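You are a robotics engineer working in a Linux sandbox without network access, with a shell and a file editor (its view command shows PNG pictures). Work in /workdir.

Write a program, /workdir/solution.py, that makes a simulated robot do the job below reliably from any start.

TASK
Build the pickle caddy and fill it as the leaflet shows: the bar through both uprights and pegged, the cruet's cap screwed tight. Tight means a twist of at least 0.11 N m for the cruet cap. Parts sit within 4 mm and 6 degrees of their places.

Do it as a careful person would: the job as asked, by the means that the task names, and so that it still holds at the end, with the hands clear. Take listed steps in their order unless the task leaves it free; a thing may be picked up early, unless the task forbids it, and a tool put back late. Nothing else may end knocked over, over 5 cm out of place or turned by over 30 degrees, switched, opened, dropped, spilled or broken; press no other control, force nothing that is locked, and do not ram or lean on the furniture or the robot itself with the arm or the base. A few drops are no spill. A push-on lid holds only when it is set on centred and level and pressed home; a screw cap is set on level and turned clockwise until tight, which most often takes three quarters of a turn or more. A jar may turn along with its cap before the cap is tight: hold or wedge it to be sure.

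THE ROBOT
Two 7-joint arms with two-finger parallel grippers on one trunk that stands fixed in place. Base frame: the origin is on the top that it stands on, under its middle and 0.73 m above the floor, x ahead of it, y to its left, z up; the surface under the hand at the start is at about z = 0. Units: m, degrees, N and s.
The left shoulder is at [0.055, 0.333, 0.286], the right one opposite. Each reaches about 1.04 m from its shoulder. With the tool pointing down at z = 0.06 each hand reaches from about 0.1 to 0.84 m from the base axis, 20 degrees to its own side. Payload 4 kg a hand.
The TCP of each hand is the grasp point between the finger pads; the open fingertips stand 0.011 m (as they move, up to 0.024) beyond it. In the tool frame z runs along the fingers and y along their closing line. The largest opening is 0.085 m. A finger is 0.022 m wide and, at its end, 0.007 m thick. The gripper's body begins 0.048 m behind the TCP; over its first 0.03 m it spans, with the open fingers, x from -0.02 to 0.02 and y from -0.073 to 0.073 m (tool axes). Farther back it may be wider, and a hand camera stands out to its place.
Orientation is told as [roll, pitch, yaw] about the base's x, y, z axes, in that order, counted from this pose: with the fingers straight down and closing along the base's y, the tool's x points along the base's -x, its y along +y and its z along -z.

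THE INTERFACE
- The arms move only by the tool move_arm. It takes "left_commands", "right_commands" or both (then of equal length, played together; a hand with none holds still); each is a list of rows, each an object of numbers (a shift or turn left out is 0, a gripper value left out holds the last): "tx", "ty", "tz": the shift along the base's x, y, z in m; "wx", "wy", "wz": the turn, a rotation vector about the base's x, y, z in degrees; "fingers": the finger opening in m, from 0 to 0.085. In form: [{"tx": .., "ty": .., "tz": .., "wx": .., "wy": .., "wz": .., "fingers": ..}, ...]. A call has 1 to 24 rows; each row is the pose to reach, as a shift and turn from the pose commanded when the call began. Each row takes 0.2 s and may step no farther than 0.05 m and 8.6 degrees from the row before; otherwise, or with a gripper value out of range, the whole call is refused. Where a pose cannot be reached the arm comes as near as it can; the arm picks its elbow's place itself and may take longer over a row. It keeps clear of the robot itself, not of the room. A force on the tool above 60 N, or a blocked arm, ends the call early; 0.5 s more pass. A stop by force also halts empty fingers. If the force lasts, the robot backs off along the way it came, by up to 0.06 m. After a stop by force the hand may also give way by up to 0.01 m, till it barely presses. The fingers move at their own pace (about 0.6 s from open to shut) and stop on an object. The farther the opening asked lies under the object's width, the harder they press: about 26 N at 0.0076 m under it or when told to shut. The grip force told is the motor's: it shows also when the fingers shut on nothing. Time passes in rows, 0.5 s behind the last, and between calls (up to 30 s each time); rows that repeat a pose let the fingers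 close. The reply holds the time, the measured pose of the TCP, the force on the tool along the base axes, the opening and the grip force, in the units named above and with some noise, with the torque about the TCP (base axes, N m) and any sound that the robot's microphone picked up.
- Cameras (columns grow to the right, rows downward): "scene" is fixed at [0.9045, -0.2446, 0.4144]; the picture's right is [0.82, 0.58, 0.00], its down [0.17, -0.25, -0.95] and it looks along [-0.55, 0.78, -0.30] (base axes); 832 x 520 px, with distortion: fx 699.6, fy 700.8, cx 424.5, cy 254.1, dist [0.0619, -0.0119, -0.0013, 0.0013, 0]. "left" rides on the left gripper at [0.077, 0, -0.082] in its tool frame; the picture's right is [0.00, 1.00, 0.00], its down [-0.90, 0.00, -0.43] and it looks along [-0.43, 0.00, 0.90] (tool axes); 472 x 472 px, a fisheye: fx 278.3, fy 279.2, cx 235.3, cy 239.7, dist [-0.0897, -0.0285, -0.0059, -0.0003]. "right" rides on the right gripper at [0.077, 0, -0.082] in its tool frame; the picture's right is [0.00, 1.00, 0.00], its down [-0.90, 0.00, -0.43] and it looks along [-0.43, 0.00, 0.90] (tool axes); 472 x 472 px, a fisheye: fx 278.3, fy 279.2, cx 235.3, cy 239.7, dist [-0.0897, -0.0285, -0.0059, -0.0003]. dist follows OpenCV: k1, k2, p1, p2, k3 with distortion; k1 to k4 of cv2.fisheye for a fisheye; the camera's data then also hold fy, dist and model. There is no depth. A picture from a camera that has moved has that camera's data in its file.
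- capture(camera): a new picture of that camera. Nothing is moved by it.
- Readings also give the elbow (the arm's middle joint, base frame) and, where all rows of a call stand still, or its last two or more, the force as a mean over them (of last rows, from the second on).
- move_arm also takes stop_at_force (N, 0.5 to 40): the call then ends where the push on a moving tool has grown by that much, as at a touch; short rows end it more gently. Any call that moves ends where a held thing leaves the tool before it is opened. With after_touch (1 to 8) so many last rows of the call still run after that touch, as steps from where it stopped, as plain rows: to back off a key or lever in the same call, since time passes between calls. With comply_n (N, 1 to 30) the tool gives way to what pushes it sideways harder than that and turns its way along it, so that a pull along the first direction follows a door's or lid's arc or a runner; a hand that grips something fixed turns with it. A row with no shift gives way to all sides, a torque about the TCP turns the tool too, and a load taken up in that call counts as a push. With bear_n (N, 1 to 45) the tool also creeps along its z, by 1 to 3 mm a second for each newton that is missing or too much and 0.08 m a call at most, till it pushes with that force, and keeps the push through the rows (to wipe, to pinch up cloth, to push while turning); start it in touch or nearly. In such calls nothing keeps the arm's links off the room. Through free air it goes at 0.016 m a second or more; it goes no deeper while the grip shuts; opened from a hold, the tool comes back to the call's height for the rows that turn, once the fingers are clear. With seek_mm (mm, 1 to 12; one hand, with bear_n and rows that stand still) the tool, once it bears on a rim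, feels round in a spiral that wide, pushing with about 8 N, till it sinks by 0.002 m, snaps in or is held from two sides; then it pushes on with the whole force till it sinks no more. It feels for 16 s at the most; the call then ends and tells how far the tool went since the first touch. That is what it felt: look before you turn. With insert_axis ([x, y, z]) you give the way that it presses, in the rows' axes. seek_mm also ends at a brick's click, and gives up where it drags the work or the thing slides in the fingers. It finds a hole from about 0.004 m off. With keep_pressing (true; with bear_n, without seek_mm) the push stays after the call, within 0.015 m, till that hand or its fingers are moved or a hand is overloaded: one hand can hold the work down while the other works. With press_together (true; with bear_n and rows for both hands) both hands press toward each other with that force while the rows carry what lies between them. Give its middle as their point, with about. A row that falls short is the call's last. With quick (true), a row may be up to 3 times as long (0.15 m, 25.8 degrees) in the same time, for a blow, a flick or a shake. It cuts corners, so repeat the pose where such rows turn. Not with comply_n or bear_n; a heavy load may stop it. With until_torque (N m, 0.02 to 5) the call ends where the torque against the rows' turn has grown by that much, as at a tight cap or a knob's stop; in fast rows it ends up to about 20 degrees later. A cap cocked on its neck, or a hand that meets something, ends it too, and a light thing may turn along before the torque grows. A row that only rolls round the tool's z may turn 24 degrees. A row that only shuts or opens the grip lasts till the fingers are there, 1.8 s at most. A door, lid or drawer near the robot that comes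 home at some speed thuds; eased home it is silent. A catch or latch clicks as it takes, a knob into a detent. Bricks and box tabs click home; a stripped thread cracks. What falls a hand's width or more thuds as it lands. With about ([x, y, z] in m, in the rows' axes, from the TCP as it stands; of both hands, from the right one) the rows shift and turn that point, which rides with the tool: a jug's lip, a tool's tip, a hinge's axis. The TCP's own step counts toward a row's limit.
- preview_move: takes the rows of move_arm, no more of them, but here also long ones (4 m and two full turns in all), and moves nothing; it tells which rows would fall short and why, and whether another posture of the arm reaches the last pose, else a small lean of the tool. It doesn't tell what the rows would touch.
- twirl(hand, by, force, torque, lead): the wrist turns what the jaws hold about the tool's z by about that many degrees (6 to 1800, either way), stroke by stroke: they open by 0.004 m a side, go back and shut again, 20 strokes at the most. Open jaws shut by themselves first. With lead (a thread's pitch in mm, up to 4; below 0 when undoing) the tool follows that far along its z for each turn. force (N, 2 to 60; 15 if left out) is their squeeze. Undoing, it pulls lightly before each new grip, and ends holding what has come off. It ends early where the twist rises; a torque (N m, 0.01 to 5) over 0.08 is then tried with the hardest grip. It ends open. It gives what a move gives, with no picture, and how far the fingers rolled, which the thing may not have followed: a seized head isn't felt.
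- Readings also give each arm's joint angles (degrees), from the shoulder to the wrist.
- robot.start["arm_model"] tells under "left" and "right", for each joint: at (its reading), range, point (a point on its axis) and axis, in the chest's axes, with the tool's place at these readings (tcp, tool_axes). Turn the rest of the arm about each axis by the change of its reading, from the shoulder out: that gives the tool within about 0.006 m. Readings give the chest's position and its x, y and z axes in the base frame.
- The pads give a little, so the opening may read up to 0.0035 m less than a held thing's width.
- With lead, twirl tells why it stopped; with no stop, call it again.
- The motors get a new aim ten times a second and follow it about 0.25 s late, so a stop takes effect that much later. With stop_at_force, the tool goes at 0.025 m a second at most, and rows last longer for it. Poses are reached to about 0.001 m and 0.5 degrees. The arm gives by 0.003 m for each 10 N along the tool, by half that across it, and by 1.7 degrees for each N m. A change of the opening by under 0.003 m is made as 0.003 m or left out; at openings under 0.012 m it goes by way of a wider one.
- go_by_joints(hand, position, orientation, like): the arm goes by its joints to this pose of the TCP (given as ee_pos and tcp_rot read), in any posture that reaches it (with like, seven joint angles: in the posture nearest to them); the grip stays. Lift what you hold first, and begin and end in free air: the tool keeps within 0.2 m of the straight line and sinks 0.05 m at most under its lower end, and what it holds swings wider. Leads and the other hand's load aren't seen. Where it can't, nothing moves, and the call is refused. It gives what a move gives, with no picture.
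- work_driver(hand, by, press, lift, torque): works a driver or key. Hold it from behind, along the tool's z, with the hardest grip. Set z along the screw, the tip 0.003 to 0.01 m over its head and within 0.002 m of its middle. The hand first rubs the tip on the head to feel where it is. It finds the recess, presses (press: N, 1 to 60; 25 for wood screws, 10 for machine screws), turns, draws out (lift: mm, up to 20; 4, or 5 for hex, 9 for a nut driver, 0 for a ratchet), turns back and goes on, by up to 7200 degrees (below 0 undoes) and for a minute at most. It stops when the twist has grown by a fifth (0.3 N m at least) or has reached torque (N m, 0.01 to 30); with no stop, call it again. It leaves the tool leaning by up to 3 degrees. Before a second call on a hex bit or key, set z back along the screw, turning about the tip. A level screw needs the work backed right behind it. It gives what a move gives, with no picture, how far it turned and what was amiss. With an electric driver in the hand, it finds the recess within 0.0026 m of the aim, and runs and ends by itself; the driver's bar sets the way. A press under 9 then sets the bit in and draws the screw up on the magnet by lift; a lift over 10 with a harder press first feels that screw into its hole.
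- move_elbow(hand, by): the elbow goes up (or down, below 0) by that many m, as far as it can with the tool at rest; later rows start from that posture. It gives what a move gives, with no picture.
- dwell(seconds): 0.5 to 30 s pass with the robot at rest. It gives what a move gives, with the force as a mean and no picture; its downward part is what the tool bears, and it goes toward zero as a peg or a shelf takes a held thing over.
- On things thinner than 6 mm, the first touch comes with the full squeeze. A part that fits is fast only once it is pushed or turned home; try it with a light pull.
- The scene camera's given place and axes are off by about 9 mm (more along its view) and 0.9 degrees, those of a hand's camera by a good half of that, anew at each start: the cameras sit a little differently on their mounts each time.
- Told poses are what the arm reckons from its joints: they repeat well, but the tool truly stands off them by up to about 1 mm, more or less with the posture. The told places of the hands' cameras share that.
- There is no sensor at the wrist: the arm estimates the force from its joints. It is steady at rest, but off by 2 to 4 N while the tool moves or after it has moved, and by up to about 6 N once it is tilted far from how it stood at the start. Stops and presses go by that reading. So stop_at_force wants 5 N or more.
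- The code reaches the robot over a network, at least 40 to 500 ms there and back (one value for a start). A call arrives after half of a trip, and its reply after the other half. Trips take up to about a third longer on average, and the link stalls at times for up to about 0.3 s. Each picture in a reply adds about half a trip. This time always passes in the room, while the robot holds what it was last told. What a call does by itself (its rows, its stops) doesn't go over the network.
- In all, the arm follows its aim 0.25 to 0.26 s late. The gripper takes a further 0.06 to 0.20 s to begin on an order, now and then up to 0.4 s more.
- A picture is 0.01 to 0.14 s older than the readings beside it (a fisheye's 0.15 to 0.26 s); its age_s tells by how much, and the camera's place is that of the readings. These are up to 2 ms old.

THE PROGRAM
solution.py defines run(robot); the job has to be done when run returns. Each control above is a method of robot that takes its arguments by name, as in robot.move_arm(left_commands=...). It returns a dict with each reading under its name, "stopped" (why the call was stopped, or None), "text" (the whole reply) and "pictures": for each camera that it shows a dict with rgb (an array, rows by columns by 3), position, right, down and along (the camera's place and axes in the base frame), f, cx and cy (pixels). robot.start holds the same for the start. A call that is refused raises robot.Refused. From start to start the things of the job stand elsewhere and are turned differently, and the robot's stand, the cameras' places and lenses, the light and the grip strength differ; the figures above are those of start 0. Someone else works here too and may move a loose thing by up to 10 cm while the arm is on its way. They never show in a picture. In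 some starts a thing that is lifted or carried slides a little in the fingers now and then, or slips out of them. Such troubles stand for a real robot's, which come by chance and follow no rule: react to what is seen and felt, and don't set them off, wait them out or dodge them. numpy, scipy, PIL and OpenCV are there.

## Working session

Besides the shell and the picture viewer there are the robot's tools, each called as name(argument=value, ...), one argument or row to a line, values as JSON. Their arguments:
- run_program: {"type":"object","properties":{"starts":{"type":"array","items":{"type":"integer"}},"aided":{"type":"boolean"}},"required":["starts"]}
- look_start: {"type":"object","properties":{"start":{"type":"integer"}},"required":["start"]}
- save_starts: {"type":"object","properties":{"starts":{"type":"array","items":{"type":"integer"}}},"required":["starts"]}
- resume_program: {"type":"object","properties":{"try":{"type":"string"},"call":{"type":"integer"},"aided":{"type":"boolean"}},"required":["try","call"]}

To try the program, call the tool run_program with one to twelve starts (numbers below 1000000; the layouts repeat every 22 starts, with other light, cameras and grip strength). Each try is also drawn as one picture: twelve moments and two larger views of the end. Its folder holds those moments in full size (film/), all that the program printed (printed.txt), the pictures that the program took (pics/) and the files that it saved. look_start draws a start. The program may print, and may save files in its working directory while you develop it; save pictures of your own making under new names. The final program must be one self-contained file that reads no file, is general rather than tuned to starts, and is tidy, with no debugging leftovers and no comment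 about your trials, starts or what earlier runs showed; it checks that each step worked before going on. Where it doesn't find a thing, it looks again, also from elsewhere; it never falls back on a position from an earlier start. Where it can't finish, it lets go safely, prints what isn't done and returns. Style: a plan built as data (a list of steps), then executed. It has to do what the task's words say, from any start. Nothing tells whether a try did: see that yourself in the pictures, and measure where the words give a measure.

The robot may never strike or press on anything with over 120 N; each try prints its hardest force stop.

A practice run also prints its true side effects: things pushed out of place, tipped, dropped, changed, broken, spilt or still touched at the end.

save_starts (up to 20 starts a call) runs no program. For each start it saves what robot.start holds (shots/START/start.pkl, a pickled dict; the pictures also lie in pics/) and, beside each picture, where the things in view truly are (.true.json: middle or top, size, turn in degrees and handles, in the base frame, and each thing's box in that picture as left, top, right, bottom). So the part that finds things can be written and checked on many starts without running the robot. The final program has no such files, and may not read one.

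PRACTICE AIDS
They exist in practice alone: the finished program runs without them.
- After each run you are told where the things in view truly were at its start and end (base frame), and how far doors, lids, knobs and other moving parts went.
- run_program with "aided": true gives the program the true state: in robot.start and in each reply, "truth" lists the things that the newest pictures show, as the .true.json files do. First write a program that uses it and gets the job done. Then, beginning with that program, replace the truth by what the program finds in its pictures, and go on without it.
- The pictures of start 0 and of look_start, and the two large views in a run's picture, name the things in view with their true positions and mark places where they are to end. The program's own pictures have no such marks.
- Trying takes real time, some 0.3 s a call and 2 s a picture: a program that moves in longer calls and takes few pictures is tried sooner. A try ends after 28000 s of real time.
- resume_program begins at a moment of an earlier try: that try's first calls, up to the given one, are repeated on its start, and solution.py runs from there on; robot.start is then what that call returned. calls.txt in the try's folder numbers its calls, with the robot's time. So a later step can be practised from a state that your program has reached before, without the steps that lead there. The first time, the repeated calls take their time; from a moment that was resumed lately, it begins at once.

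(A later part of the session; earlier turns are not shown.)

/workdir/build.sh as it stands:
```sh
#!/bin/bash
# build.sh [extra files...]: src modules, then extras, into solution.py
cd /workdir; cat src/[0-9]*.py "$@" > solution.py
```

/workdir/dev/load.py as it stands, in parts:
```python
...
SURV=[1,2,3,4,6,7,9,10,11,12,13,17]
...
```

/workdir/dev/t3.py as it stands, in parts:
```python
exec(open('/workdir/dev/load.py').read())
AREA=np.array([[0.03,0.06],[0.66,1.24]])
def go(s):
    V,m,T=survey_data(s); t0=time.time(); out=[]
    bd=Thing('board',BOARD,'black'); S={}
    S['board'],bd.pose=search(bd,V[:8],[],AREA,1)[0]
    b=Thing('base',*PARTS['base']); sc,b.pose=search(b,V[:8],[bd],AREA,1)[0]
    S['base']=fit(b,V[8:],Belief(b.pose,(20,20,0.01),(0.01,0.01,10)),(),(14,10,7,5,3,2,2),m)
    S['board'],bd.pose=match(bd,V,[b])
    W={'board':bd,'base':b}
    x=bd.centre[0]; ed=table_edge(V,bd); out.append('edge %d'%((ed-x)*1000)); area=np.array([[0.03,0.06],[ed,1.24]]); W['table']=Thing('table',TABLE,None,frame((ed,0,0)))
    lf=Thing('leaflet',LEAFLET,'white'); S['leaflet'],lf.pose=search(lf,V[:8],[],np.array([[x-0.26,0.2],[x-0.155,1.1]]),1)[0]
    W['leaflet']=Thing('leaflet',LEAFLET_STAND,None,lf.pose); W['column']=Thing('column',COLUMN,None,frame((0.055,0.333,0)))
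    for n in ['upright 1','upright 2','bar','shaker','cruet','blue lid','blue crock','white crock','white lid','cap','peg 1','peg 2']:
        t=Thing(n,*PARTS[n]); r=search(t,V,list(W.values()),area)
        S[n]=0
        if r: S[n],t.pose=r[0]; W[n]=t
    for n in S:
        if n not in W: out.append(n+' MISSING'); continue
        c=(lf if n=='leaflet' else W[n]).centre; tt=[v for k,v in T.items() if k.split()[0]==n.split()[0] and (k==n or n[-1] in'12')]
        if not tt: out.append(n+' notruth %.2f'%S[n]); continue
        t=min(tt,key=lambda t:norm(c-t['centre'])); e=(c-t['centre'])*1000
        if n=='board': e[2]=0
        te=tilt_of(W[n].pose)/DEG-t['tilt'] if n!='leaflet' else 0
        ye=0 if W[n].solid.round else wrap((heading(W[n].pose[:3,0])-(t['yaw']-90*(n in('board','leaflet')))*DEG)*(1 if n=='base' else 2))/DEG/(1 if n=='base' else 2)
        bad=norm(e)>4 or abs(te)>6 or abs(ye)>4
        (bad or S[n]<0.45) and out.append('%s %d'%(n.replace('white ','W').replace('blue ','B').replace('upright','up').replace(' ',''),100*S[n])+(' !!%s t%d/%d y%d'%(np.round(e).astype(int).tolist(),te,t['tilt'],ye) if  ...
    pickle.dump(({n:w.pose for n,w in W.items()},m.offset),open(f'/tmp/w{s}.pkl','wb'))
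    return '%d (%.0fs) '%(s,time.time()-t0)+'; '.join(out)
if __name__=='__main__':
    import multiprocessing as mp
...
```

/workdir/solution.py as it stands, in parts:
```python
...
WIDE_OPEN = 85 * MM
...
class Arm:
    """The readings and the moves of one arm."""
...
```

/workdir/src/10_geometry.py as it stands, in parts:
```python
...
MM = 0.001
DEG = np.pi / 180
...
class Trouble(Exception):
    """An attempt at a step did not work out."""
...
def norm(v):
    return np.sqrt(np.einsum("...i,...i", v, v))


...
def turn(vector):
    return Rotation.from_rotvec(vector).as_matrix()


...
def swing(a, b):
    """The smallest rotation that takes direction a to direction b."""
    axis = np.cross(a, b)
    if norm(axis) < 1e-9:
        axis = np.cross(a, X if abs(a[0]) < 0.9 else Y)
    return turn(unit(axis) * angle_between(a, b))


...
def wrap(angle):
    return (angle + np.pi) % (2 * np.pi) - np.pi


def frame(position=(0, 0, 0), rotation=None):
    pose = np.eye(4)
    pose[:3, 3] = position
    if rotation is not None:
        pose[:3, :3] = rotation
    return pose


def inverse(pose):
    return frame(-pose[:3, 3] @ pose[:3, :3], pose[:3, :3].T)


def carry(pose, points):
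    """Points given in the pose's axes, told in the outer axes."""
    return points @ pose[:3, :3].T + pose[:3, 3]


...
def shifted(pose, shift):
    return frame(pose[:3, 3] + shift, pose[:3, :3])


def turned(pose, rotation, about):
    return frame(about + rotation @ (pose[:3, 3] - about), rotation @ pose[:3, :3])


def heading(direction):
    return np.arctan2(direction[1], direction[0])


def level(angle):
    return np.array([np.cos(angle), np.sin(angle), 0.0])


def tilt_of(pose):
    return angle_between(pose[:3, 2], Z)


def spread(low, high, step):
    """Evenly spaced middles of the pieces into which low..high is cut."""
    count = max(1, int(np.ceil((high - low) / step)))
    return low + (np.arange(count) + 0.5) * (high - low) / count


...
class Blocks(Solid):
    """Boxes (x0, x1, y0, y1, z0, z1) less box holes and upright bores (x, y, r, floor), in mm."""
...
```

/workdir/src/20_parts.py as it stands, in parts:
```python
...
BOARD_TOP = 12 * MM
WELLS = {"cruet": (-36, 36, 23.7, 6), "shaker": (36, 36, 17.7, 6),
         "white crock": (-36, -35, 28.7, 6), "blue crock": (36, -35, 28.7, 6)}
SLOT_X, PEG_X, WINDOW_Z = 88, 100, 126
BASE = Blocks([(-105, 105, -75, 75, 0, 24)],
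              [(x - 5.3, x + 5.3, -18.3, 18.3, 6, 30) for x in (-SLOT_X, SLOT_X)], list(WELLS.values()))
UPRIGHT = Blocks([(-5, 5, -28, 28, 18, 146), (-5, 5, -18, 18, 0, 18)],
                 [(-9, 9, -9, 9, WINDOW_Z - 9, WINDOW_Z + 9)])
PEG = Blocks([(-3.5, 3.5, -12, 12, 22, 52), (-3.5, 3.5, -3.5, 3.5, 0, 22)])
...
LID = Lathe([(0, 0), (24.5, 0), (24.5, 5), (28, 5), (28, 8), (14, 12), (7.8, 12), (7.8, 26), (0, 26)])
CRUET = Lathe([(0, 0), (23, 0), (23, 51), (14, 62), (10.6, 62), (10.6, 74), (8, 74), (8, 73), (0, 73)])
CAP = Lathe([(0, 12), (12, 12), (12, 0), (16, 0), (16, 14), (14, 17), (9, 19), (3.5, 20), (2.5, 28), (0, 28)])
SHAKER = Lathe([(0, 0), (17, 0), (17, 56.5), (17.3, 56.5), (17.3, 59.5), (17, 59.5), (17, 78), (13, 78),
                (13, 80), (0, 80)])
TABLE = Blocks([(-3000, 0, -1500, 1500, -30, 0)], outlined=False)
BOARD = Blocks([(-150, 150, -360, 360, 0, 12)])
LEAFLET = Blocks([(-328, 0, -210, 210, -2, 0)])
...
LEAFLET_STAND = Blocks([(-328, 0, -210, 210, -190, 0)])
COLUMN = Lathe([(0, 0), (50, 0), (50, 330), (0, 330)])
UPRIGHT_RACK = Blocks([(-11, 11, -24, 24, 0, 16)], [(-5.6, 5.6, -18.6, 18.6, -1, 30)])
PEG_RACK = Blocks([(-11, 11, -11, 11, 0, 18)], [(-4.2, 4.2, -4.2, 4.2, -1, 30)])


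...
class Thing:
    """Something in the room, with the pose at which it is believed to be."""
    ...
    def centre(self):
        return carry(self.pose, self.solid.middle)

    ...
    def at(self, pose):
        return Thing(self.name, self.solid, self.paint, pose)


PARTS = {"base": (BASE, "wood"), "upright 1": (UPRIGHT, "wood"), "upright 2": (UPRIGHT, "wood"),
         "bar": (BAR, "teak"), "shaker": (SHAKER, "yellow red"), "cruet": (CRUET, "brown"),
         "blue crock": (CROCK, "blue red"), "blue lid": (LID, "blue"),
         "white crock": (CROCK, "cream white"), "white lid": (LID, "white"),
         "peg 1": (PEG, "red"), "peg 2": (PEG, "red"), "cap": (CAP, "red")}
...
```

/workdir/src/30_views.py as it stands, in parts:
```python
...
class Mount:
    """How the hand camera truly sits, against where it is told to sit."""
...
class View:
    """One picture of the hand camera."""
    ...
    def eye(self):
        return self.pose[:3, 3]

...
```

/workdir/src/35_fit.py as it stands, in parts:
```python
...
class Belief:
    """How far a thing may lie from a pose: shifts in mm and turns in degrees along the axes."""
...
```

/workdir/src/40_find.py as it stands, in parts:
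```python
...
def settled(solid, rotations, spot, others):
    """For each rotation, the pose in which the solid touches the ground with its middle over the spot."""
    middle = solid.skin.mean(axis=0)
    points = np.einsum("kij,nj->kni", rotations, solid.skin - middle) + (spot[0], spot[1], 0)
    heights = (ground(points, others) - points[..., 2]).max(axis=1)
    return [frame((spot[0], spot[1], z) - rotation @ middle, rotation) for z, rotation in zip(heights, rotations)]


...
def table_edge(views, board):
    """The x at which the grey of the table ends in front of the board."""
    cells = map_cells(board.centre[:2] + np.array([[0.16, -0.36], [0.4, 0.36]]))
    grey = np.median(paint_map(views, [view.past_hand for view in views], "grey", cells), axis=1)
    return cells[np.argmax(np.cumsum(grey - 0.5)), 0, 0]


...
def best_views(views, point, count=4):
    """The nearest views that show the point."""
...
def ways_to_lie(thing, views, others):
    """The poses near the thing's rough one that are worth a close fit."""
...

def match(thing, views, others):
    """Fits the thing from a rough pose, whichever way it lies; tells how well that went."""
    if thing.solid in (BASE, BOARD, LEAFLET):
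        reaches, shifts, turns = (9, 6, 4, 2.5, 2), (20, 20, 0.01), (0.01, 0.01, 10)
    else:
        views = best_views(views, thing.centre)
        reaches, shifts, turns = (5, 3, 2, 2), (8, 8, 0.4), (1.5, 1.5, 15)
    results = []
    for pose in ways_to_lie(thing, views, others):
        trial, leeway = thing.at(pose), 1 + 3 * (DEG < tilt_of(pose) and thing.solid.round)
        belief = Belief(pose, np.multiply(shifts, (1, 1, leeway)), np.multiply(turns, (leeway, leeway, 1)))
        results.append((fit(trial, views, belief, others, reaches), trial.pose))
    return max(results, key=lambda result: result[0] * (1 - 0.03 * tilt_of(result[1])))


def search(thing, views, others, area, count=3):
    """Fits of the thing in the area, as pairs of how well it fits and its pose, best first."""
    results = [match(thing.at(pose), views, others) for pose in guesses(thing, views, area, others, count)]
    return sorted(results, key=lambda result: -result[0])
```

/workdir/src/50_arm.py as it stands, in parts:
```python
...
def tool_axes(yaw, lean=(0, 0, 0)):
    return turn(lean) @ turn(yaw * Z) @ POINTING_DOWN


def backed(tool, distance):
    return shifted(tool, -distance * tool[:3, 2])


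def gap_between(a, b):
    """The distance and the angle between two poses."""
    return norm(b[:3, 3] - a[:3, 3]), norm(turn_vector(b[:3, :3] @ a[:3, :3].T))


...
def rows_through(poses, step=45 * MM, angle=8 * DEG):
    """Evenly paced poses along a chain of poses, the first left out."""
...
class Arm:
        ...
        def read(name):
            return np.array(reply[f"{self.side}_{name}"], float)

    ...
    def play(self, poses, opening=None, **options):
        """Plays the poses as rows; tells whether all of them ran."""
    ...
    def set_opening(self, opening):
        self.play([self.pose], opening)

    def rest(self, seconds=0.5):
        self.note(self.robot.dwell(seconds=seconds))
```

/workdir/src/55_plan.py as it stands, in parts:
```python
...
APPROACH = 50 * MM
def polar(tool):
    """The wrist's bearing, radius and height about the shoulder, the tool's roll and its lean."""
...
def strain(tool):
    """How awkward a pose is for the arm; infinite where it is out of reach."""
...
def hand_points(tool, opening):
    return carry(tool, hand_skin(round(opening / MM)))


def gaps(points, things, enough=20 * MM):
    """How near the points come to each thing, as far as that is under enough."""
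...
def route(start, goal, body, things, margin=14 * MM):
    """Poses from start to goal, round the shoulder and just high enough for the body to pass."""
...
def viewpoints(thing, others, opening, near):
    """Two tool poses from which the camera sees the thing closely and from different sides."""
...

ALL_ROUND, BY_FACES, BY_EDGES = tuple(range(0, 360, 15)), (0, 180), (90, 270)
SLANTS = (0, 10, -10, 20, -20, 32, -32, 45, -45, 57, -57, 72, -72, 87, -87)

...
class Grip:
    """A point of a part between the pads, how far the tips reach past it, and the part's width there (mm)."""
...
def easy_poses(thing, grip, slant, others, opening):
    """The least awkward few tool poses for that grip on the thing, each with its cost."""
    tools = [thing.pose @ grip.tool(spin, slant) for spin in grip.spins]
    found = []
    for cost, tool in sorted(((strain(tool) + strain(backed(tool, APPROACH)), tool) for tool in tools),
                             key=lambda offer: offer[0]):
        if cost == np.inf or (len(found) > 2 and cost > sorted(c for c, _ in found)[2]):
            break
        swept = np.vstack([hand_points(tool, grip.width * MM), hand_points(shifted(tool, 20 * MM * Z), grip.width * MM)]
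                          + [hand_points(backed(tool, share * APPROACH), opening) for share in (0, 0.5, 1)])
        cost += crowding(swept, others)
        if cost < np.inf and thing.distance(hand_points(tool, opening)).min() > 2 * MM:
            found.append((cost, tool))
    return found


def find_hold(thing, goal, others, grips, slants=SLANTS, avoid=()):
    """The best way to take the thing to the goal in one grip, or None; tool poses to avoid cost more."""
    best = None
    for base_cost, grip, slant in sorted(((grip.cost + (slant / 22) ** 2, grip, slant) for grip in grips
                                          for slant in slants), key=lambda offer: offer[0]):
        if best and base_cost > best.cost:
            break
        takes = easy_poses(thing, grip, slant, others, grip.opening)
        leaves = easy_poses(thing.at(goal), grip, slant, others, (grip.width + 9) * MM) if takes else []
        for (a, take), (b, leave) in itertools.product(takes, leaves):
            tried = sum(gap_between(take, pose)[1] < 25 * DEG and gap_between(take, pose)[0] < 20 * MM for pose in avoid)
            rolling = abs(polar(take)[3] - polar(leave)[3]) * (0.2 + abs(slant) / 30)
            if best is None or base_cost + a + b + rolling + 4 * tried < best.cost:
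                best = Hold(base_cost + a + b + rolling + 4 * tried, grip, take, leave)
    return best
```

```bash
cd /workdir && python3 - <<'E'
p='/workdir/src/40_find.py'; s=open(p).read()
a=s.index("def match("); b=s.index("def search(")
s=s[:a]+'''def at_rest(thing):
    """How far a thing that rests in about this pose may differ from it."""
    if thing.solid in (BASE, BOARD, LEAFLET):
        return Belief(thing.pose, (20, 20, 0.01), (0.01, 0.01, 10))
    if not thing.solid.round:
        return Belief(thing.pose, (8, 8, 0.2), (0.4, 0.4, 15))
    if tilt_of(thing.pose) < DEG or (abs(tilt_of(thing.pose) - 90 * DEG) < DEG and thing.solid in (CRUET, SHAKER)):
        return Belief(thing.pose, (8, 8, 0.05), (0.02, 0.02, 15))
    return Belief(thing.pose, (8, 8, 1.5), (5, 5, 15))


def match(thing, views, others):
    """Fits the thing from a rough pose, whichever way it lies; tells how well that went, and the pose."""
    reaches = (9, 6, 4, 2.5, 2)
    if thing.solid not in (BASE, BOARD, LEAFLET):
        views, reaches = best_views(views, thing.centre), (6, 4, 2.5, 2)
    trials = [thing.at(pose) for pose in ways_to_lie(thing, views, others)]
    results = [(fit(trial, views, at_rest(trial), others, reaches), trial.pose) for trial in trials]
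    return max(results, key=lambda result: result[0] - 0.04 * (tilt_of(result[1]) > DEG) - 0.03 * tilt_of(result[1]))


'''+s[b:]
open(p,'w').write(s)
E
cat > src/60_work.py <<'E'


# ---------------------------------------------------------------- looking, taking and leaving

WORK_AREA = np.array([[0.03, 0.06], [0.68, 1.24]])
RIGHT_HAND_PARKED = frame((0.40, -0.22, 0.33), tool_axes(0))
SURVEY = [frame((x, y, z), tool_axes(yaw * DEG, lean * DEG * X)) for x, y, z, yaw, lean in (
    (0.30, 0.85, 0.28, -10, 0), (0.33, 0.62, 0.28, -20, 0), (0.33, 0.40, 0.28, -90, 0), (0.34, 0.22, 0.28, -110, 0),
    (0.37, 0.40, 0.28, -180, 0), (0.36, 0.64, 0.28, -180, 0), (0.34, 0.86, 0.28, -180, 0), (0.28, 0.95, 0.26, -260, 15))]
SEARCH_ORDER = ("upright 1", "upright 2", "bar", "shaker", "cruet", "blue lid", "blue crock", "white crock",
                "white lid", "cap", "peg 1", "peg 2")
GLIMPSED, SEEN = 0.2, 0.36
TOUCH = 7


def aligned(thing, target):
    """The target pose, spun as far as the thing's symmetry allows toward how it is turned now."""
    if thing.solid.round:
        return frame(target[:3, 3], swing(thing.pose[:3, 2], target[:3, 2]) @ thing.pose[:3, :3])
    return min((target @ frame(rotation=turn(spin * Z)) for spin in (0, np.pi)),
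               key=lambda pose: gap_between(pose, thing.pose)[1])


class Worker:
    """The left arm with its camera, and what it knows of the room."""

    def __init__(self, robot):
        self.robot, self.arm, self.mount = robot, Arm(robot, "left"), Mount()
        self.things = {"table": Thing("table", TABLE, pose=frame(2 * X)),
                       "column": Thing("column", COLUMN, pose=frame(SHOULDER * (1, 1, 0)))}
        self.seats = {}
        self.load = self.grip = self.in_hand = None
        self.failed_takes = []

    @property
    def base(self):
        return self.things["base"]

    def others(self, thing):
        return [other for other in self.things.values() if other is not thing]

    # ---- moving

    def follow(self):
        """Keeps the load's pose up with the hand, and notices when it has slipped out."""
        if self.load is None:
            return
        self.load.pose = self.arm.pose @ self.in_hand
        if self.arm.opening < (self.grip.width - 5) * MM:
            name, self.load = self.load.name, None
            raise Trouble(f"the {name} slipped out of the fingers")

    def move(self, goal, step=45 * MM, **options):
        """Goes straight to the goal; tells whether nothing stopped the hand."""
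        finished = self.arm.move(goal, step, **options)
        self.follow()
        return finished

    def travel(self, goal, opening=None):
        """Goes to the goal over whatever is in the way."""
        for _ in range(2):
            body = [hand_points(frame(), width) for width in {self.arm.opening, opening or self.arm.opening}]
            if self.load:
                body.append(carry(self.in_hand, self.load.solid.skin))
            self.arm.play(rows_through(route(self.arm.pose, goal, np.vstack(body), self.others(self.load))), opening)
            self.follow()
            distance, angle = gap_between(self.arm.pose, goal)
            if distance < 4 * MM and angle < 3 * DEG:
                return
        raise Trouble("the hand did not get to its goal")

    # ---- looking

    def look(self):
        self.arm.rest()
        self.follow()
        picture = self.robot.capture(camera="left")["pictures"]["left"]
        return View(picture, self.arm.pose, self.arm.opening, self.mount)

    def look_from(self, tools):
        views = []
        for tool in tools:
            self.travel(tool)
            views.append(self.look())
        return views

    def area(self, around=None, reach=140 * MM):
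        """The part of the table that is worth searching, all of it or about a point."""
        area = np.minimum(WORK_AREA, (self.things["table"].pose[0, 3], np.inf))
        return area if around is None else np.clip(around[:2] + [[-reach], [reach]], *area)

    def find(self, thing, views, area, enough, count=3):
        """Searches the area for the thing and keeps its pose if it fits well enough."""
        results = search(thing, views, self.others(thing), area, count)
        if not results or results[0][0] < enough:
            return False
        thing.pose = results[0][1]
        self.things[thing.name] = thing
        return True

    def survey(self):
        """Looks over the table, learns how the camera sits, and finds the board and the parts."""
        Arm(self.robot, "right").move(RIGHT_HAND_PARKED)
        self.arm.set_opening(WIDE_OPEN)
        views = self.look_from(SURVEY)
        board, base = Thing("board", BOARD, "black"), Thing("base", *PARTS["base"])
        if not all(self.find(thing, views, self.area(), 0.05, 1) for thing in (board, base)):
            raise Trouble("the board and the base are not to be seen")
        over_base = [tool_axes(heading(base.centre - SHOULDER) - np.pi + roll * DEG) for roll in (-110, -5, 100)]
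        close = self.look_from(frame(base.centre - 0.05 * axes[:, 0] + 0.22 * Z, axes) for axes in over_base)
        fit(base, close, at_rest(base), (), (14, 10, 7, 5, 3, 2, 2), self.mount)
        views += close
        board.pose = match(board, views, [base])[1]
        self.things["table"].pose = frame(table_edge(views, board) * X)
        behind_board = np.array([[board.centre[0] - 0.27, 0.2], [board.centre[0] - 0.155, 1.1]])
        for _, pose in search(Thing("leaflet", LEAFLET, "white"), views, [], behind_board, 1):
            self.things["leaflet"] = Thing("leaflet", LEAFLET_STAND, pose=pose)
        for name in SEARCH_ORDER:
            thing = Thing(name, *PARTS[name])
            if self.find(thing, views, self.area(), GLIMPSED) and thing.solid in RACKS and tilt_of(thing.pose) < 10 * DEG:
                place = frame((*thing.pose[:2, 3], BOARD_TOP), turn(heading(thing.pose[:3, 0]) * Z))
                self.things[f"rack of {name}"] = Thing("rack", RACKS[thing.solid], pose=place)

    def locate(self, thing, views):
        """Fits the thing in close views: where it was believed to be, or else nearby."""
        others, loose = self.others(thing), thing.at(thing.pose)
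        score, pose = match(thing, views, others)
        if fit(loose, views, Belief(thing.pose, (4, 4, 4), (6, 6, 6)), others) > score + 0.15:
            score, pose = fit(loose, views, None, others, (2,)), loose.pose
        if score < 0.55:
            score, pose = max([(score, pose)] + search(thing, views, others, self.area(thing.centre), 2),
                              key=lambda result: result[0])
        if score >= GLIMPSED:
            thing.pose = pose
        return score

    def inspect(self, name):
        """Finds a part from close by, if need be after a search of the whole table; gives the views."""
        thing = self.things.get(name) or Thing(name, *PARTS[name])
        for attempt in range(4):
            if thing.pose is None or attempt == 2:
                self.travel(SURVEY[0], WIDE_OPEN)
                if not self.find(thing, self.look_from(SURVEY), self.area(), GLIMPSED, 5):
                    break
            believed = thing.centre
            views = self.look_from(viewpoints(thing, self.others(thing), self.arm.opening, self.arm.pose))
            if views and self.locate(thing, views) >= SEEN and norm(thing.centre - believed) < 40 * MM:
                return views
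        raise Trouble(f"the {name} is not to be seen")

    def see_base(self, views):
        """Fits the base anew, and with it all that has been put into it."""
        base = self.base
        before, others = base.pose, self.others(base)
        if fit(base, views, at_rest(base), others, (7, 4, 2.5, 2)) < 0.45:
            base.pose = before
            if not self.find(base, views, self.area(base.centre, 250 * MM), 0.45, 1):
                raise Trouble("the base is not to be seen")
        for name, seat in self.seats.items():
            self.things[name].pose = base.pose @ seat

    def see_load(self, view):
        """Fits the load in the fingers, where it may have slid or swung a little."""
        load, tool, others = self.load, view.tool, self.others(self.load)
        pinch = carry(load.pose, np.multiply(self.grip.point, MM))

        def trial(slide, swung, leeway):
            pose = shifted(turned(load.pose, turn(swung * DEG * tool[:3, 1]), pinch), -slide * MM * Z)
            thing, belief = load.at(pose), Belief(pose, (3, 1, leeway), (0.03, leeway, 0.1), tool[:3, :3])
            return fit(thing, [view], belief, others, (5, 3, 2, 2)), thing.pose

        score, pose = trial(0, 0, 0.1)
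        slid = [trial(0, 0, 3)]
        if score < 0.5:
            slid += [trial(slide, swung, 3) for slide in (0, 4, 8) for swung in (-12, 0, 12)]
        best_score, best_pose = max(slid, key=lambda result: result[0])
        load.pose = best_pose if best_score > score + 0.1 else pose
        self.in_hand = inverse(tool) @ load.pose

    # ---- taking and leaving

    def take(self, thing, hold, views):
        """Grips the thing as the hold says, after a last look from just above it."""
        on_thing, others = inverse(thing.pose) @ hold.take, self.others(thing)
        self.failed_takes.append(hold.take)
        self.travel(backed(hold.take, APPROACH), hold.grip.opening)
        view = self.look()
        if fit(thing.at(thing.pose), [view], at_rest(thing), others) < 0.25:
            raise Trouble(f"the {thing.name} is no longer where it was")
        fit(thing, views + [view], at_rest(thing), others, (3, 2, 2))
        goal = thing.pose @ on_thing
        self.move(backed(goal, 0.8 * APPROACH))
        if not self.move(goal, 5 * MM, stop_at_force=TOUCH + 1) and gap_between(self.arm.pose, goal)[0] > 3 * MM:
            raise Trouble(f"the hand met something on its way to the {thing.name}")
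        self.close_on(thing, hold.grip)
        self.seats.pop(thing.name, None)

    def close_on(self, thing, grip):
        self.arm.set_opening((grip.width - 8) * MM)
        if not -4.5 < self.arm.opening / MM - grip.width < 2.5:
            self.arm.set_opening(grip.opening)
            raise Trouble(f"the fingers did not close on the {thing.name} as they should")
        self.load, self.grip, self.in_hand = thing, grip, inverse(self.arm.pose) @ thing.pose

    def tool_for(self, target):
        """The tool's pose that has the load at the target."""
        return aligned(self.load, target) @ inverse(self.in_hand)

    def let_go(self, retreat=APPROACH):
        self.load = None
        self.arm.set_opening((self.grip.width + 9) * MM)
        goal = backed(self.arm.pose, retreat)
        if retreat and not self.move(goal, 20 * MM):
            self.move(goal, 20 * MM)

    def free_spots(self, thing):
        """Spots on the board with room to set the thing down, the handiest first."""
        board, offers = self.things["board"], []
        others = [other for other in self.others(thing) if other.solid not in (BOARD, TABLE)]
        for x, y in itertools.product(spread(-0.12, 0.11, 20 * MM), spread(-0.33, 0.33, 20 * MM)):
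            spot = carry(board.pose, np.array([x, y, BOARD_TOP]))
            room = gaps(spot + np.outer((15, 50, 100), Z) * MM, others, 0.1).min() - thing.solid.high[:2].max()
            cost = strain(frame(spot + 50 * MM * Z, tool_axes(heading(spot - SHOULDER) - np.pi)))
            if room > 15 * MM and cost < np.inf:
                offers.append((2 * cost - 30 * min(room, 60 * MM) + 2 * norm(spot - thing.centre), spot))
        spots = []
        for _, spot in sorted(offers, key=lambda offer: offer[0]):
            if len(spots) < 5 and all(norm(spot - other) > 70 * MM for other in spots):
                spots.append(spot)
        return spots

    def better_rests(self, thing):
        """Poses on the board from which the thing is easier to take, the best kind first."""
        solid, spots = thing.solid, self.free_spots(thing)
        if solid.round:
            leaning = [turn(25 * DEG * level(way)) for way in spread(0, 2 * np.pi, 90 * DEG)]
            lying = [turn(90 * DEG * level(way)) for way in spread(0, 2 * np.pi, 60 * DEG)]
            kinds = [[np.eye(3)], leaning, lying] if solid in (LID, CAP) else [[np.eye(3)], lying]
        else:
            kinds = [[turn(yaw * Z) @ thing.pose[:3, :3] for yaw in np.radians([90, -90, 180, 45, -45])]]
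        for rotations, spot in itertools.product(kinds, spots):
            yield from settled(solid, np.array(rotations), spot, [self.things["board"]])

    def put_down(self, goal):
        """Lowers the load onto the goal till it touches, and leaves it there."""
        self.see_load(self.look())
        self.move(shifted(self.tool_for(goal), 8 * MM * Z), 10 * MM)
        self.move(shifted(self.tool_for(goal), -6 * MM * Z), 2 * MM, stop_at_force=TOUCH)
        self.let_go()

    def set_right(self, thing, views):
        """Takes a thing that lies awkwardly and sets it down where it is easier to take."""
        for goal in self.better_rests(thing):
            hold = find_hold(thing, goal, self.others(thing), GRIPS[thing.solid], avoid=self.failed_takes)
            if hold:
                self.take(thing, hold, views)
                self.travel(shifted(hold.leave, 20 * MM * Z))
                self.put_down(goal)
                return
        raise Trouble(f"the {thing.name} cannot be reached")

    def fetch(self, name, seat, above):
        """Brings the part to that height above its seat on the base."""
        for _ in range(4):
            views = self.inspect(name)
            thing, hold = self.things[name], None
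            grips, others = GRIPS[thing.solid], self.others(thing)
            if not thing.solid.round:
                hold = find_hold(thing, self.base.pose @ seat, others, grips, avoid=self.failed_takes)
            elif tilt_of(thing.pose) < 2 * DEG:
                slants = SLANTS[:1 if thing.solid is CAP else 5]
                hold = find_hold(thing, self.base.pose @ seat, others, grips[:1], slants, self.failed_takes)
            if hold:
                self.take(thing, hold, views)
                self.travel(shifted(hold.leave, above * Z))
                return
            self.set_right(thing, views)
        raise Trouble(f"the {name} could not be set right")

    # ---- putting in

    def aim(self, seat):
        """After a fresh look at the load and the base: the tool's pose that has the load in its seat."""
        view = self.look()
        self.see_base([view])
        self.see_load(view)
        return self.tool_for(self.base.pose @ seat)

    def height_over(self, seat):
        return self.load.pose[2, 3] - (self.base.pose @ seat)[2, 3]

    def bear(self, force, rows=4, **options):
        """Presses along the load's axis with that force, then takes the push off again."""
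        self.arm.play([self.arm.pose] * rows, bear_n=force, insert_axis=[0.0, 0.0, -1.0], **options)
        self.follow()
        self.move(shifted(self.arm.pose, 0.3 * MM * force * Z))

    def insert(self, seat, depth):
        """Lowers the load into its seat, which is that deep, feeling for the mouth where it has to."""
        for attempt in range(4):
            goal = self.aim(seat)
            if gap_between(self.arm.pose, shifted(goal, (depth + 5 * MM) * Z))[0] > 6 * MM:
                self.move(shifted(goal, (depth + 5 * MM) * Z))
                goal = self.aim(seat)
            self.move(shifted(goal, (depth + 3 * MM) * Z))
            self.move(shifted(goal, -2 * MM * Z), 2 * MM, stop_at_force=TOUCH)
            if attempt and self.height_over(seat) > depth - 1.5 * MM:
                self.bear(10, 2, seek_mm=3)
            if self.height_over(seat) < depth - 2.5 * MM:
                return
            self.move(shifted(self.arm.pose, 4 * MM * Z))
        raise Trouble(f"the {self.load.name} did not go into its seat")

    def leave_in(self, seat):
        """Lets go of the load, and looks whether it sits in its seat."""
        thing = self.load
        self.let_go()
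        view = self.look()
        self.see_base([view])
        seated = aligned(thing, self.base.pose @ seat)
        thing.pose = seated
        score = fit(thing, [view], Belief(seated, (0.5, 0.5, 0.5), (0.5, 0.5, 0.5)), self.others(thing))
        distance, angle = gap_between(thing.pose, seated)
        if score < 0.25 or distance > 3 * MM or angle > 4 * DEG:
            raise Trouble(f"the {thing.name} does not sit in its seat")
        self.seats[thing.name] = inverse(self.base.pose) @ seated
        self.failed_takes.clear()

    def recover(self):
        """Sets down whatever the hand still holds, and lifts the hand clear."""
        if self.load:
            thing = self.load
            goal = settled(thing.solid, thing.pose[None, :3, :3], self.free_spots(thing)[0], [self.things["board"]])[0]
            self.travel(shifted(goal @ inverse(self.in_hand), 20 * MM * Z))
            self.put_down(goal)
        self.move(backed(self.arm.pose, 30 * MM), 15 * MM)
E
cat > src/70_steps.py <<'E'


# ---------------------------------------------------------------- the steps

def seat_at(x, y, z):
    return frame(np.array([x, y, z]) * MM)


def put_in(worker, step):
    worker.fetch(step.part, step.seat, step.depth + 5 * MM)
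    worker.insert(step.seat, step.depth)
    worker.bear(step.push)
    worker.leave_in(step.seat)


@dataclass
class Step:
    """A part, what is done with it, its seat on the base, how deep that is and the push (N) that brings it home."""
    part: str
    action: callable
    seat: np.ndarray
    depth: float = 0.0
    push: float = 0.0


PLAN = [
    Step("upright 1", put_in, seat_at(-SLOT_X, 0, 6), 18 * MM, 18),
    Step("upright 2", put_in, seat_at(SLOT_X, 0, 6), 18 * MM, 18),
    Step("white crock", put_in, seat_at(*WELLS["white crock"][:2], 6), 18 * MM, 10),
    Step("blue crock", put_in, seat_at(*WELLS["blue crock"][:2], 6), 18 * MM, 10),
    Step("white lid", put_in, seat_at(*WELLS["white crock"][:2], 53), 5 * MM, 30),
    Step("blue lid", put_in, seat_at(*WELLS["blue crock"][:2], 53), 5 * MM, 30),
    Step("cruet", put_in, seat_at(*WELLS["cruet"][:2], 6), 18 * MM, 10),
    Step("shaker", put_in, seat_at(*WELLS["shaker"][:2], 6), 18 * MM, 10),
]


def carry_out(worker, step, tries=3):
    """Does one step, starting it afresh after a trouble; tells whether it is done."""
    for _ in range(tries):
        try:
            step.action(worker, step)
            return True
        except Trouble as trouble:
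            print(f"{step.part}: {trouble}")
            worker.recover()
    return False


def run(robot):
    worker = Worker(robot)
    worker.survey()
    for step in PLAN:
        carry_out(worker, step)
E
python3 - <<'E'
p='/workdir/src/20_parts.py'; s=open(p).read()
s=s.replace('''UPRIGHT_RACK = Blocks([(-11, 11, -24, 24, 0, 16)], [(-5.6, 5.6, -18.6, 18.6, -1, 30)])
PEG_RACK = Blocks([(-11, 11, -11, 11, 0, 18)], [(-4.2, 4.2, -4.2, 4.2, -1, 30)])
''','''RACKS = {UPRIGHT: Blocks([(-11, 11, -24, 24, 0, 16)]), PEG: Blocks([(-9, 9, -9, 9, 0, 18)])}
''')
open(p,'w').write(s)
E
cat > dev/trace.py <<'E'


# ---- dev only: tracing
import pickle as _pk, time as _tm, traceback as _tb, os as _os
_TN={'caddy base':'base','white pickle crock':'white crock','blue pickle crock':'blue crock','soy cruet':'cruet','chilli shaker':'shaker','caddy upright':'upright','locking peg':'peg','carrying bar':'bar','white crock lid':'white lid','blue crock lid':'blue lid','cruet cap':'cap'}
def _r(v,k=1000,n=1): return '('+' '.join('%.*f'%(n,x*k) for x in v)+')'
class Rec:
    def __init__(s,robot):
        s.r=robot; s.start=robot.start; s.Refused=robot.Refused; s.f=open('log.txt','a'); s.p=open('calls.pkl','ab'); s.n=0; s.truth=[]; s.t=robot.start['t']; s.w=None; s.o=open('states.pkl','ab')
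        _pk.dump(('start',{},robot.start),s.p)
    def say(s,*a): print(*a,file=s.f,flush=True)
    def __getattr__(s,name):
        def call(**kw):
            s.n+=1
            try: r=getattr(s.r,name)(**kw)
            except s.Refused as e:
                s.say('#%d'%s.n,name,'REFUSED',e); _pk.dump((name,kw,str(e)),s.p); raise
            _pk.dump((name,kw,r),s.p); s.p.flush()
            if name=='capture':
                s.truth=r.get('truth') or []
                _pk.dump((s.n,_state(s.w)),s.o); s.o.flush()
            opt=' '.join('%s=%s'%(k[:6],np.round(v,3).tolist()) for k,v in kw.items() if not k.endswith('commands') and not isinstance(v,str) and k!='insert_axis')
            rows=kw.get('left_commands') or kw.get('right_commands') or []
            extra=[l for l in r['text'].split('\n') if l.strip() and not l.startswith(('left_','right_','t:','chest','left joints','right joints'))]
            if 'left_ee_pos' in r:
                s.t=r['t']
                s.say('  #%d'%s.n,name[:4],len(rows),opt,'t%.0f'%r['t'],_r(r['left_ee_pos']),_r(r['left_tcp_rot'],1),'F'+_r(r['left_wrist_force'],1),'T'+_r(r['left_torque'],1,2),'op%.1f'%(r['left_opening']*1000),_r(r['left_joint angles'],1,0),extra or '')
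            else: s.say('  #%d'%s.n,name[:4])
            return r
        return call
    def vs(s,t):
        if t.pose is None: return t.name+' none'
        out='%s %s T%.1f'%(t.name,_r(t.centre),tilt_of(t.pose)/DEG)
        c=[x for x in s.truth if _TN.get(x['name'])==t.name.rstrip(' 12')]
        if c:
            x=min(c,key=lambda x:norm(t.centre-x['centre']))
            out+=' err%s trueT%d'%(_r(t.centre-x['centre']),x['tilt'])
            if not t.solid.round: out+=' yawerr%.1f'%(wrap(2*(heading(t.pose[:3,0])-x['yaw']*DEG))/2/DEG)
        return out
def _state(w):
    return dict(things={k:(t.name,t.pose) for k,t in w.things.items()},seats=w.seats,mount=w.mount.offset,load=w.load and w.load.name,grip=w.grip and tuple(w.grip.__dict__.values()),in_hand=w.in_hand)
def _restore(w,st):
    for k,(n,p) in st['things'].items():
        so,pa=PARTS[n] if n in PARTS else ({'table':TABLE,'column':COLUMN,'board':BOARD,'leaflet':LEAFLET_STAND}.get(n) or RACKS[PARTS[k[8:]][0]],'black')
        w.things[k]=Thing(n,so,pa,np.array(p))
    w.seats={k:np.array(v) for k,v in st['seats'].items()}; w.mount.offset=np.array(st['mount'])
    w.load=st['load'] and w.things[st['load']]; w.grip=st['grip'] and Grip(*st['grip']); w.in_hand=None if st['in_hand'] is None else np.array(st['in_hand'])
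_SC=[]
_fit=fit
def fit(*a,**k):
    r=_fit(*a,**k); _SC.append(r); return r
def _wrap(name,after=None,before=None):
    f=getattr(Worker,name)
    def g(w,*a,**k):
        R=w.robot; t0=_tm.process_time(); n0=len(_SC)
        if before: R.say(name.upper(),before(w,R,*a))
        r=f(w,*a,**k)
        if after: R.say(name.upper(),after(w,R,r,*a),'sc'+_r(_SC[n0:][-8:],100,0),'cpu%.0f'%(_tm.process_time()-t0))
        return r
    setattr(Worker,name,g)
_wrap('survey',lambda w,R,r:'\n    '.join(R.vs(t) for t in w.things.values() if t.name in PARTS or t.name in('table','leaflet','board')))
_wrap('locate',lambda w,R,r,t,v:'%.2f '%r+R.vs(t))
_wrap('take',lambda w,R,r,t,h,v:R.vs(t),lambda w,R,t,h,v:'%s cost%.1f grip%s tilt%.0f roll%.0f>%.0f'%(t.name,h.cost,h.grip.point,180-tilt_of(h.take)/DEG,polar(h.take)[3]/DEG,polar(h.leave)[3]/DEG))
_wrap('see_base',lambda w,R,r,v:R.vs(w.base))
_wrap('see_load',lambda w,R,r,v:R.vs(w.load)+' inhand'+_r(w.in_hand[:3,3])+_r(w.in_hand[:3,2],57.3))
_wrap('bear',lambda w,R,r,*a:R.vs(w.load))
_wrap('insert',lambda w,R,r,s,d:'height %.1f'%(w.height_over(s)*1000))
_wrap('leave_in',lambda w,R,r,s:R.vs(w.things[list(w.seats)[-1]]))
_wrap('set_right',None,lambda w,R,t,v:t.name)
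_wrap('recover',None,lambda w,R:'')
_carry_out=carry_out
def carry_out(w,step,*a):
    R=w.robot; R.say('==== STEP',step.part,'call',R.n,'t%.0f'%R.t); _pk.dump((('step',step.part,R.n),_state(w)),R.o); R.o.flush()
    ok=_carry_out(w,step,*a); R.say('==== DONE' if ok else '==== FAILED',step.part,'t%.0f'%R.t); return ok
_init=Worker.__init__
def _init2(w,robot): _init(w,robot); robot.w=w
Worker.__init__=_init2
_Tinit=Trouble.__init__
_ROBOT=[]
def _Tinit2(e,m): _Tinit(e,m); _ROBOT and _ROBOT[0].say('!!!! TROUBLE',m)
Trouble.__init__=_Tinit2
_run=run
def _main(robot): _run(robot)
def run(robot):
    robot=Rec(robot); _ROBOT.append(robot)
    try: _main(robot)
    except Exception: robot.say(_tb.format_exc()); print(_tb.format_exc()[-600:])
    if robot.w: _pk.dump((('step','end',robot.n),_state(robot.w)),robot.o); robot.o.flush()
E
cat > dev/t4.py <<'E'
# offline planning test on survey results
exec(open('/workdir/dev/load.py').read())
class FakeArm: opening=0.085; pose=SURVEY[1]
def world(s):
    P,mo=pickle.load(open(f'/tmp/w{s}.pkl','rb')); w=Worker.__new__(Worker); w.arm=FakeArm(); w.seats={}; w.failed_takes=[]; w.load=None
    w.things={n:Thing(n,*(PARTS[n] if n in PARTS else ({'table':TABLE,'column':COLUMN,'board':BOARD,'leaflet':LEAFLET_STAND}[n],None)),p) for n,p in P.items()}
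    return w
def go(s):
    w=world(s); out=[]
    for st in PLAN:
        t=w.things[st.part]; t0=time.time(); O=w.others(t); o=st.part.replace('white ','W').replace('blue ','B').replace('upright ','up')
        vp=viewpoints(t,O,0.04,w.arm.pose)
        if len(vp)<2: o+=' VP%d'%len(vp)
        goal=w.base.pose@st.seat; h=None
        for k in range(3):
            if not t.solid.round: h=find_hold(t,goal,O,GRIPS[t.solid])
            elif tilt_of(t.pose)<2*DEG: h=find_hold(t,goal,O,GRIPS[t.solid][:1],SLANTS[:1 if t.solid is CAP else 5])
            if h: break
            for g in w.better_rests(t):
                h2=find_hold(t,g,O,GRIPS[t.solid])
                if h2: o+=' [T%d>%d c%.0f lean%d]'%(tilt_of(t.pose)/DEG,tilt_of(g)/DEG,h2.cost,180-tilt_of(h2.take)/DEG); t.pose=g; break
            else: o+=' STUCK'; break
        if h:
            o+=' c%.0f'%h.cost+(' lean%d'%(180-tilt_of(h.leave)/DEG) if tilt_of(h.leave)<175*DEG else '')
            body=np.vstack([hand_points(frame(),h.grip.width*MM),carry(inverse(h.take)@t.pose,t.solid.skin)])
            try: r=route(h.take,shifted(h.leave,Z*(st.depth+0.005)),body,O); rows_through(r)
            except Trouble: o+=' NOROUTE'
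        else: o+=' NONE'
        t.pose=goal; out.append(o+(' %.0fs'%(time.time()-t0) if time.time()-t0>4 else ''))
    return '%d '%s+'; '.join(out)
if __name__=='__main__':
    import multiprocessing as mp
    with mp.Pool(2) as p:
        for r in p.imap(go,[int(a) for a in sys.argv[1:]] or SURV): print(r)
E
sed -i "s/^AREA=.*/AREA=WORK_AREA/" dev/t3.py; OMP_NUM_THREADS=1 python3 dev/t3.py; OMP_NUM_THREADS=1 python3 dev/t4.py
```

```text
1 (18s) edge 181; board 39; leaflet 52 !![-4, 3, -1] t0/0 y0; cruet 43
2 (18s) edge 187
3 (20s) edge 199
4 (27s) edge 199; cap 70 !![2, -2, -1] t6/29 y0
6 (28s) edge 196; board 41; leaflet 39 !![-4, 2, -1] t0/0 y0
7 (22s) edge 199; board 39; cruet 46 !![3, 5, 0] t0/0 y0; Bcrock 41
9 (27s) edge 199; board 44; leaflet 37; Blid 58 !![0, 0, -3] t-6/7 y0; cap 70 !![1, -2, -1] t6/31 y0
10 (27s) edge 196; board 38; leaflet 55 !![-2, 4, -1] t0/0 y0; cruet 41; Bcrock 42; peg1 46 !![0, 0, 0] t0/0 y4
11 (20s) edge 199; leaflet 52 !![-2, -3, -1] t0/0 y0; cruet 54 !![1, 3, 1] t10/0 y0; Wlid 36 !![0, -1, -9] t135/33 y0
12 (20s) edge 211; board 44; cap 41 !![-2, -7, 2] t-132/133 y0
13 (24s) edge 199; board 44; Wcrock 43 !![-1, -5, 0] t0/0 y0
17 (22s) edge 196; board 41; Wlid 57 !![0, 6, -9] t147/17 y0
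1 up1 c8 lean10; up2 c8; Wcrock c1 lean9; Bcrock c1; Wlid [T28>0 c0 lean28] c0; Blid c0; cruet [T90>0 c8 lean58] c1 lean9; shaker STUCK NONE
2 up1 c8; up2 c8; Wcrock c1 lean10; Bcrock c1; Wlid [T22>0 c0 lean22] c0; Blid [T17>0 c0 lean17] c0; cruet c2 lean20; shaker c0 lean9
3 up1 c8; up2 c8; Wcrock [T24>0 c0 lean24] c1 lean10; Bcrock c1; Wlid [T0>0 c4 lean20] c0; Blid c0; cruet c0 lean10; shaker c0
4 up1 c9; up2 c10 lean20; Wcrock c1 lean10; Bcrock c1; Wlid [T0>0 c3 lean10] c0 5s; Blid [T17>0 c0 lean17] c0; cruet c1 lean10; shaker c0
6 up1 c9; up2 c8; Wcrock c1 lean10; Bcrock c1; Wlid [T17>0 c0 lean17] c0; Blid [T13>0 c0 lean13] c0; cruet c0 lean10; shaker [T89>0 c8 lean58] c0
7 up1 c8; up2 c8; Wcrock c5 lean10; Bcrock [T15>0 c1 lean16] c1 lean9; Wlid [T0>0 c3 lean10] c0; Blid c0; cruet c1 lean9; shaker c0
9 up1 c8; up2 c9; Wcrock c1 lean9; Bcrock c1; Wlid c0; Blid c1; cruet c0 lean9; shaker c1 lean10
10 up1 c8; up2 c8; Wcrock [T23>0 c0 lean23] c1 lean9; Bcrock [T23>0 c0 lean15] c1; Wlid [T0>0 c3 lean10] c0; Blid c0; cruet c1 lean9; shaker [T89>0 c9 lean45] c0
11 up1 c8; up2 c8; Wcrock [T15>0 c0 lean15] c1 lean9; Bcrock c1; Wlid STUCK NONE 8s; Blid c0; cruet [T10>0 c0 lean10] c1 lean9 4s; shaker c0
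12 up1 c8; up2 c8; Wcrock c1; Bcrock c1 lean9; Wlid c1; Blid [T29>0 c0 lean29] c0; cruet [T89>0 c8 lean58] c1 lean10; shaker c1
13 up1 c8; up2 c8; Wcrock c1 lean9; Bcrock c2 lean10; Wlid [T18>0 c0 lean18] c0; Blid c0; cruet c1 lean20; shaker c0
17 up1 c8; up2 c8; Wcrock [T15>0 c0 lean15] c1; Bcrock c3 lean10; Wlid STUCK NONE; Blid [T8>0 c0 lean8] c0; cruet [T89>0 c8 lean58] c1 lean10; shaker c0
```

```bash
cd /workdir && python3 - <<'E'
p='/workdir/src/55_plan.py'; s=open(p).read()
s=s.replace("ALL_ROUND, BY_FACES, BY_EDGES = tuple(range(0, 360, 15)), (0, 180), (90, 270)","ALL_ROUND, BY_FACES, BY_EDGES = tuple(range(0, 360, 15)), (90, 270), (0, 180)")
s=s.replace("SLANTS = (0, 10, -10, 20, -20, 32, -32, 45, -45, 57, -57, 72, -72, 87, -87)","SLANTS = sorted({side * slant for slant in (0, 10, 20, 32, 45, 57, 72, 90, 105, 120, 135) for side in (1, -1)}, key=abs)")
s=s.replace("(grip.cost + (slant / 22) ** 2, grip, slant)","(grip.cost + abs(slant) / 9, grip, slant)")
s=s.replace("rolling = abs(polar(take)[3] - polar(leave)[3]) * (0.2 + abs(slant) / 30)","rolling = abs(polar(take)[3] - polar(leave)[3]) * (0.2 + 2 * norm(leave[:2, 2]))")
s=s.replace('''    for cost, tool in sorted(((strain(tool) + strain(backed(tool, APPROACH)), tool) for tool in tools),
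                             key=lambda offer: offer[0]):''','''    costs = [strain(tool) + strain(backed(tool, APPROACH)) + 12 * (1 + tool[2, 2]) ** 2 for tool in tools]
    for cost, tool in sorted(zip(costs, tools), key=lambda offer: offer[0]):''')
open(p,'w').write(s)
E
OMP_NUM_THREADS=1 python3 dev/t4.py 1 2 4 6 11 12 17; ./build.sh dev/trace.py
```

```text
1 up1 c1; up2 c0; Wcrock c2 lean9; Bcrock c1; Wlid [T28>0 c0 lean28] c0; Blid c0; cruet [T90>0 c11 lean45] c2 lean9; shaker [T94>89 c20 lean26] [T89>90 c12 lean0] [T90>0 c12 lean33] NONE 19s
2 up1 c0; up2 c0; Wcrock c2 lean10; Bcrock c1; Wlid [T22>0 c0 lean22] c0; Blid [T17>0 c0 lean17] c0; cruet c3 lean10; shaker c0
4 up1 c0; up2 c1; Wcrock c2 lean10; Bcrock c1; Wlid [T0>0 c4 lean10] c0; Blid [T17>0 c0 lean17] c0; cruet c2 lean10; shaker c0
6 up1 c1; up2 c0; Wcrock c2 lean10; Bcrock c1; Wlid [T17>0 c0 lean17] c0; Blid [T13>0 c0 lean13] c0; cruet c1 lean10; shaker [T89>0 c11 lean45] c0
11 up1 c0; up2 c0; Wcrock [T15>0 c0 lean15] c2 lean9; Bcrock c1; Wlid [T168>90 c28 lean39] [T90>25 c22 lean52] [T25>0 c0 lean25] NONE 60s; Blid c0; cruet [T10>0 c0 lean10] c2 lean9; shaker c0
12 up1 c0; up2 c0; Wcrock c1; Bcrock c2 lean9; Wlid c1; Blid [T29>0 c0 lean29] c0; cruet [T89>0 c11 lean45] c2 lean10; shaker c1
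17 up1 c0; up2 c0; Wcrock [T15>0 c0 lean15] c1; Bcrock c4 lean10; Wlid [T164>90 c28 lean44] [T90>25 c16 lean44] [T25>0 c0 lean25] NONE 76s; Blid [T8>0 c0 lean8] c0; cruet [T89>0 c11 lean45] c2 lean10; shaker c0
```

```bash
cd /workdir && python3 - <<'E'
p='/workdir/src/60_work.py'; s=open(p).read()
s=s.replace("lying = [turn(90 * DEG * level(way)) for way in spread(0, 2 * np.pi, 60 * DEG)]","lying = [swing(Z, level(way * DEG)) for way in (-135, -90, 180, -45, 135, 0)]")
open(p,'w').write(s)
E
./build.sh dev/trace.py; python3 -c "import solution"
```

```text
(no output)
```

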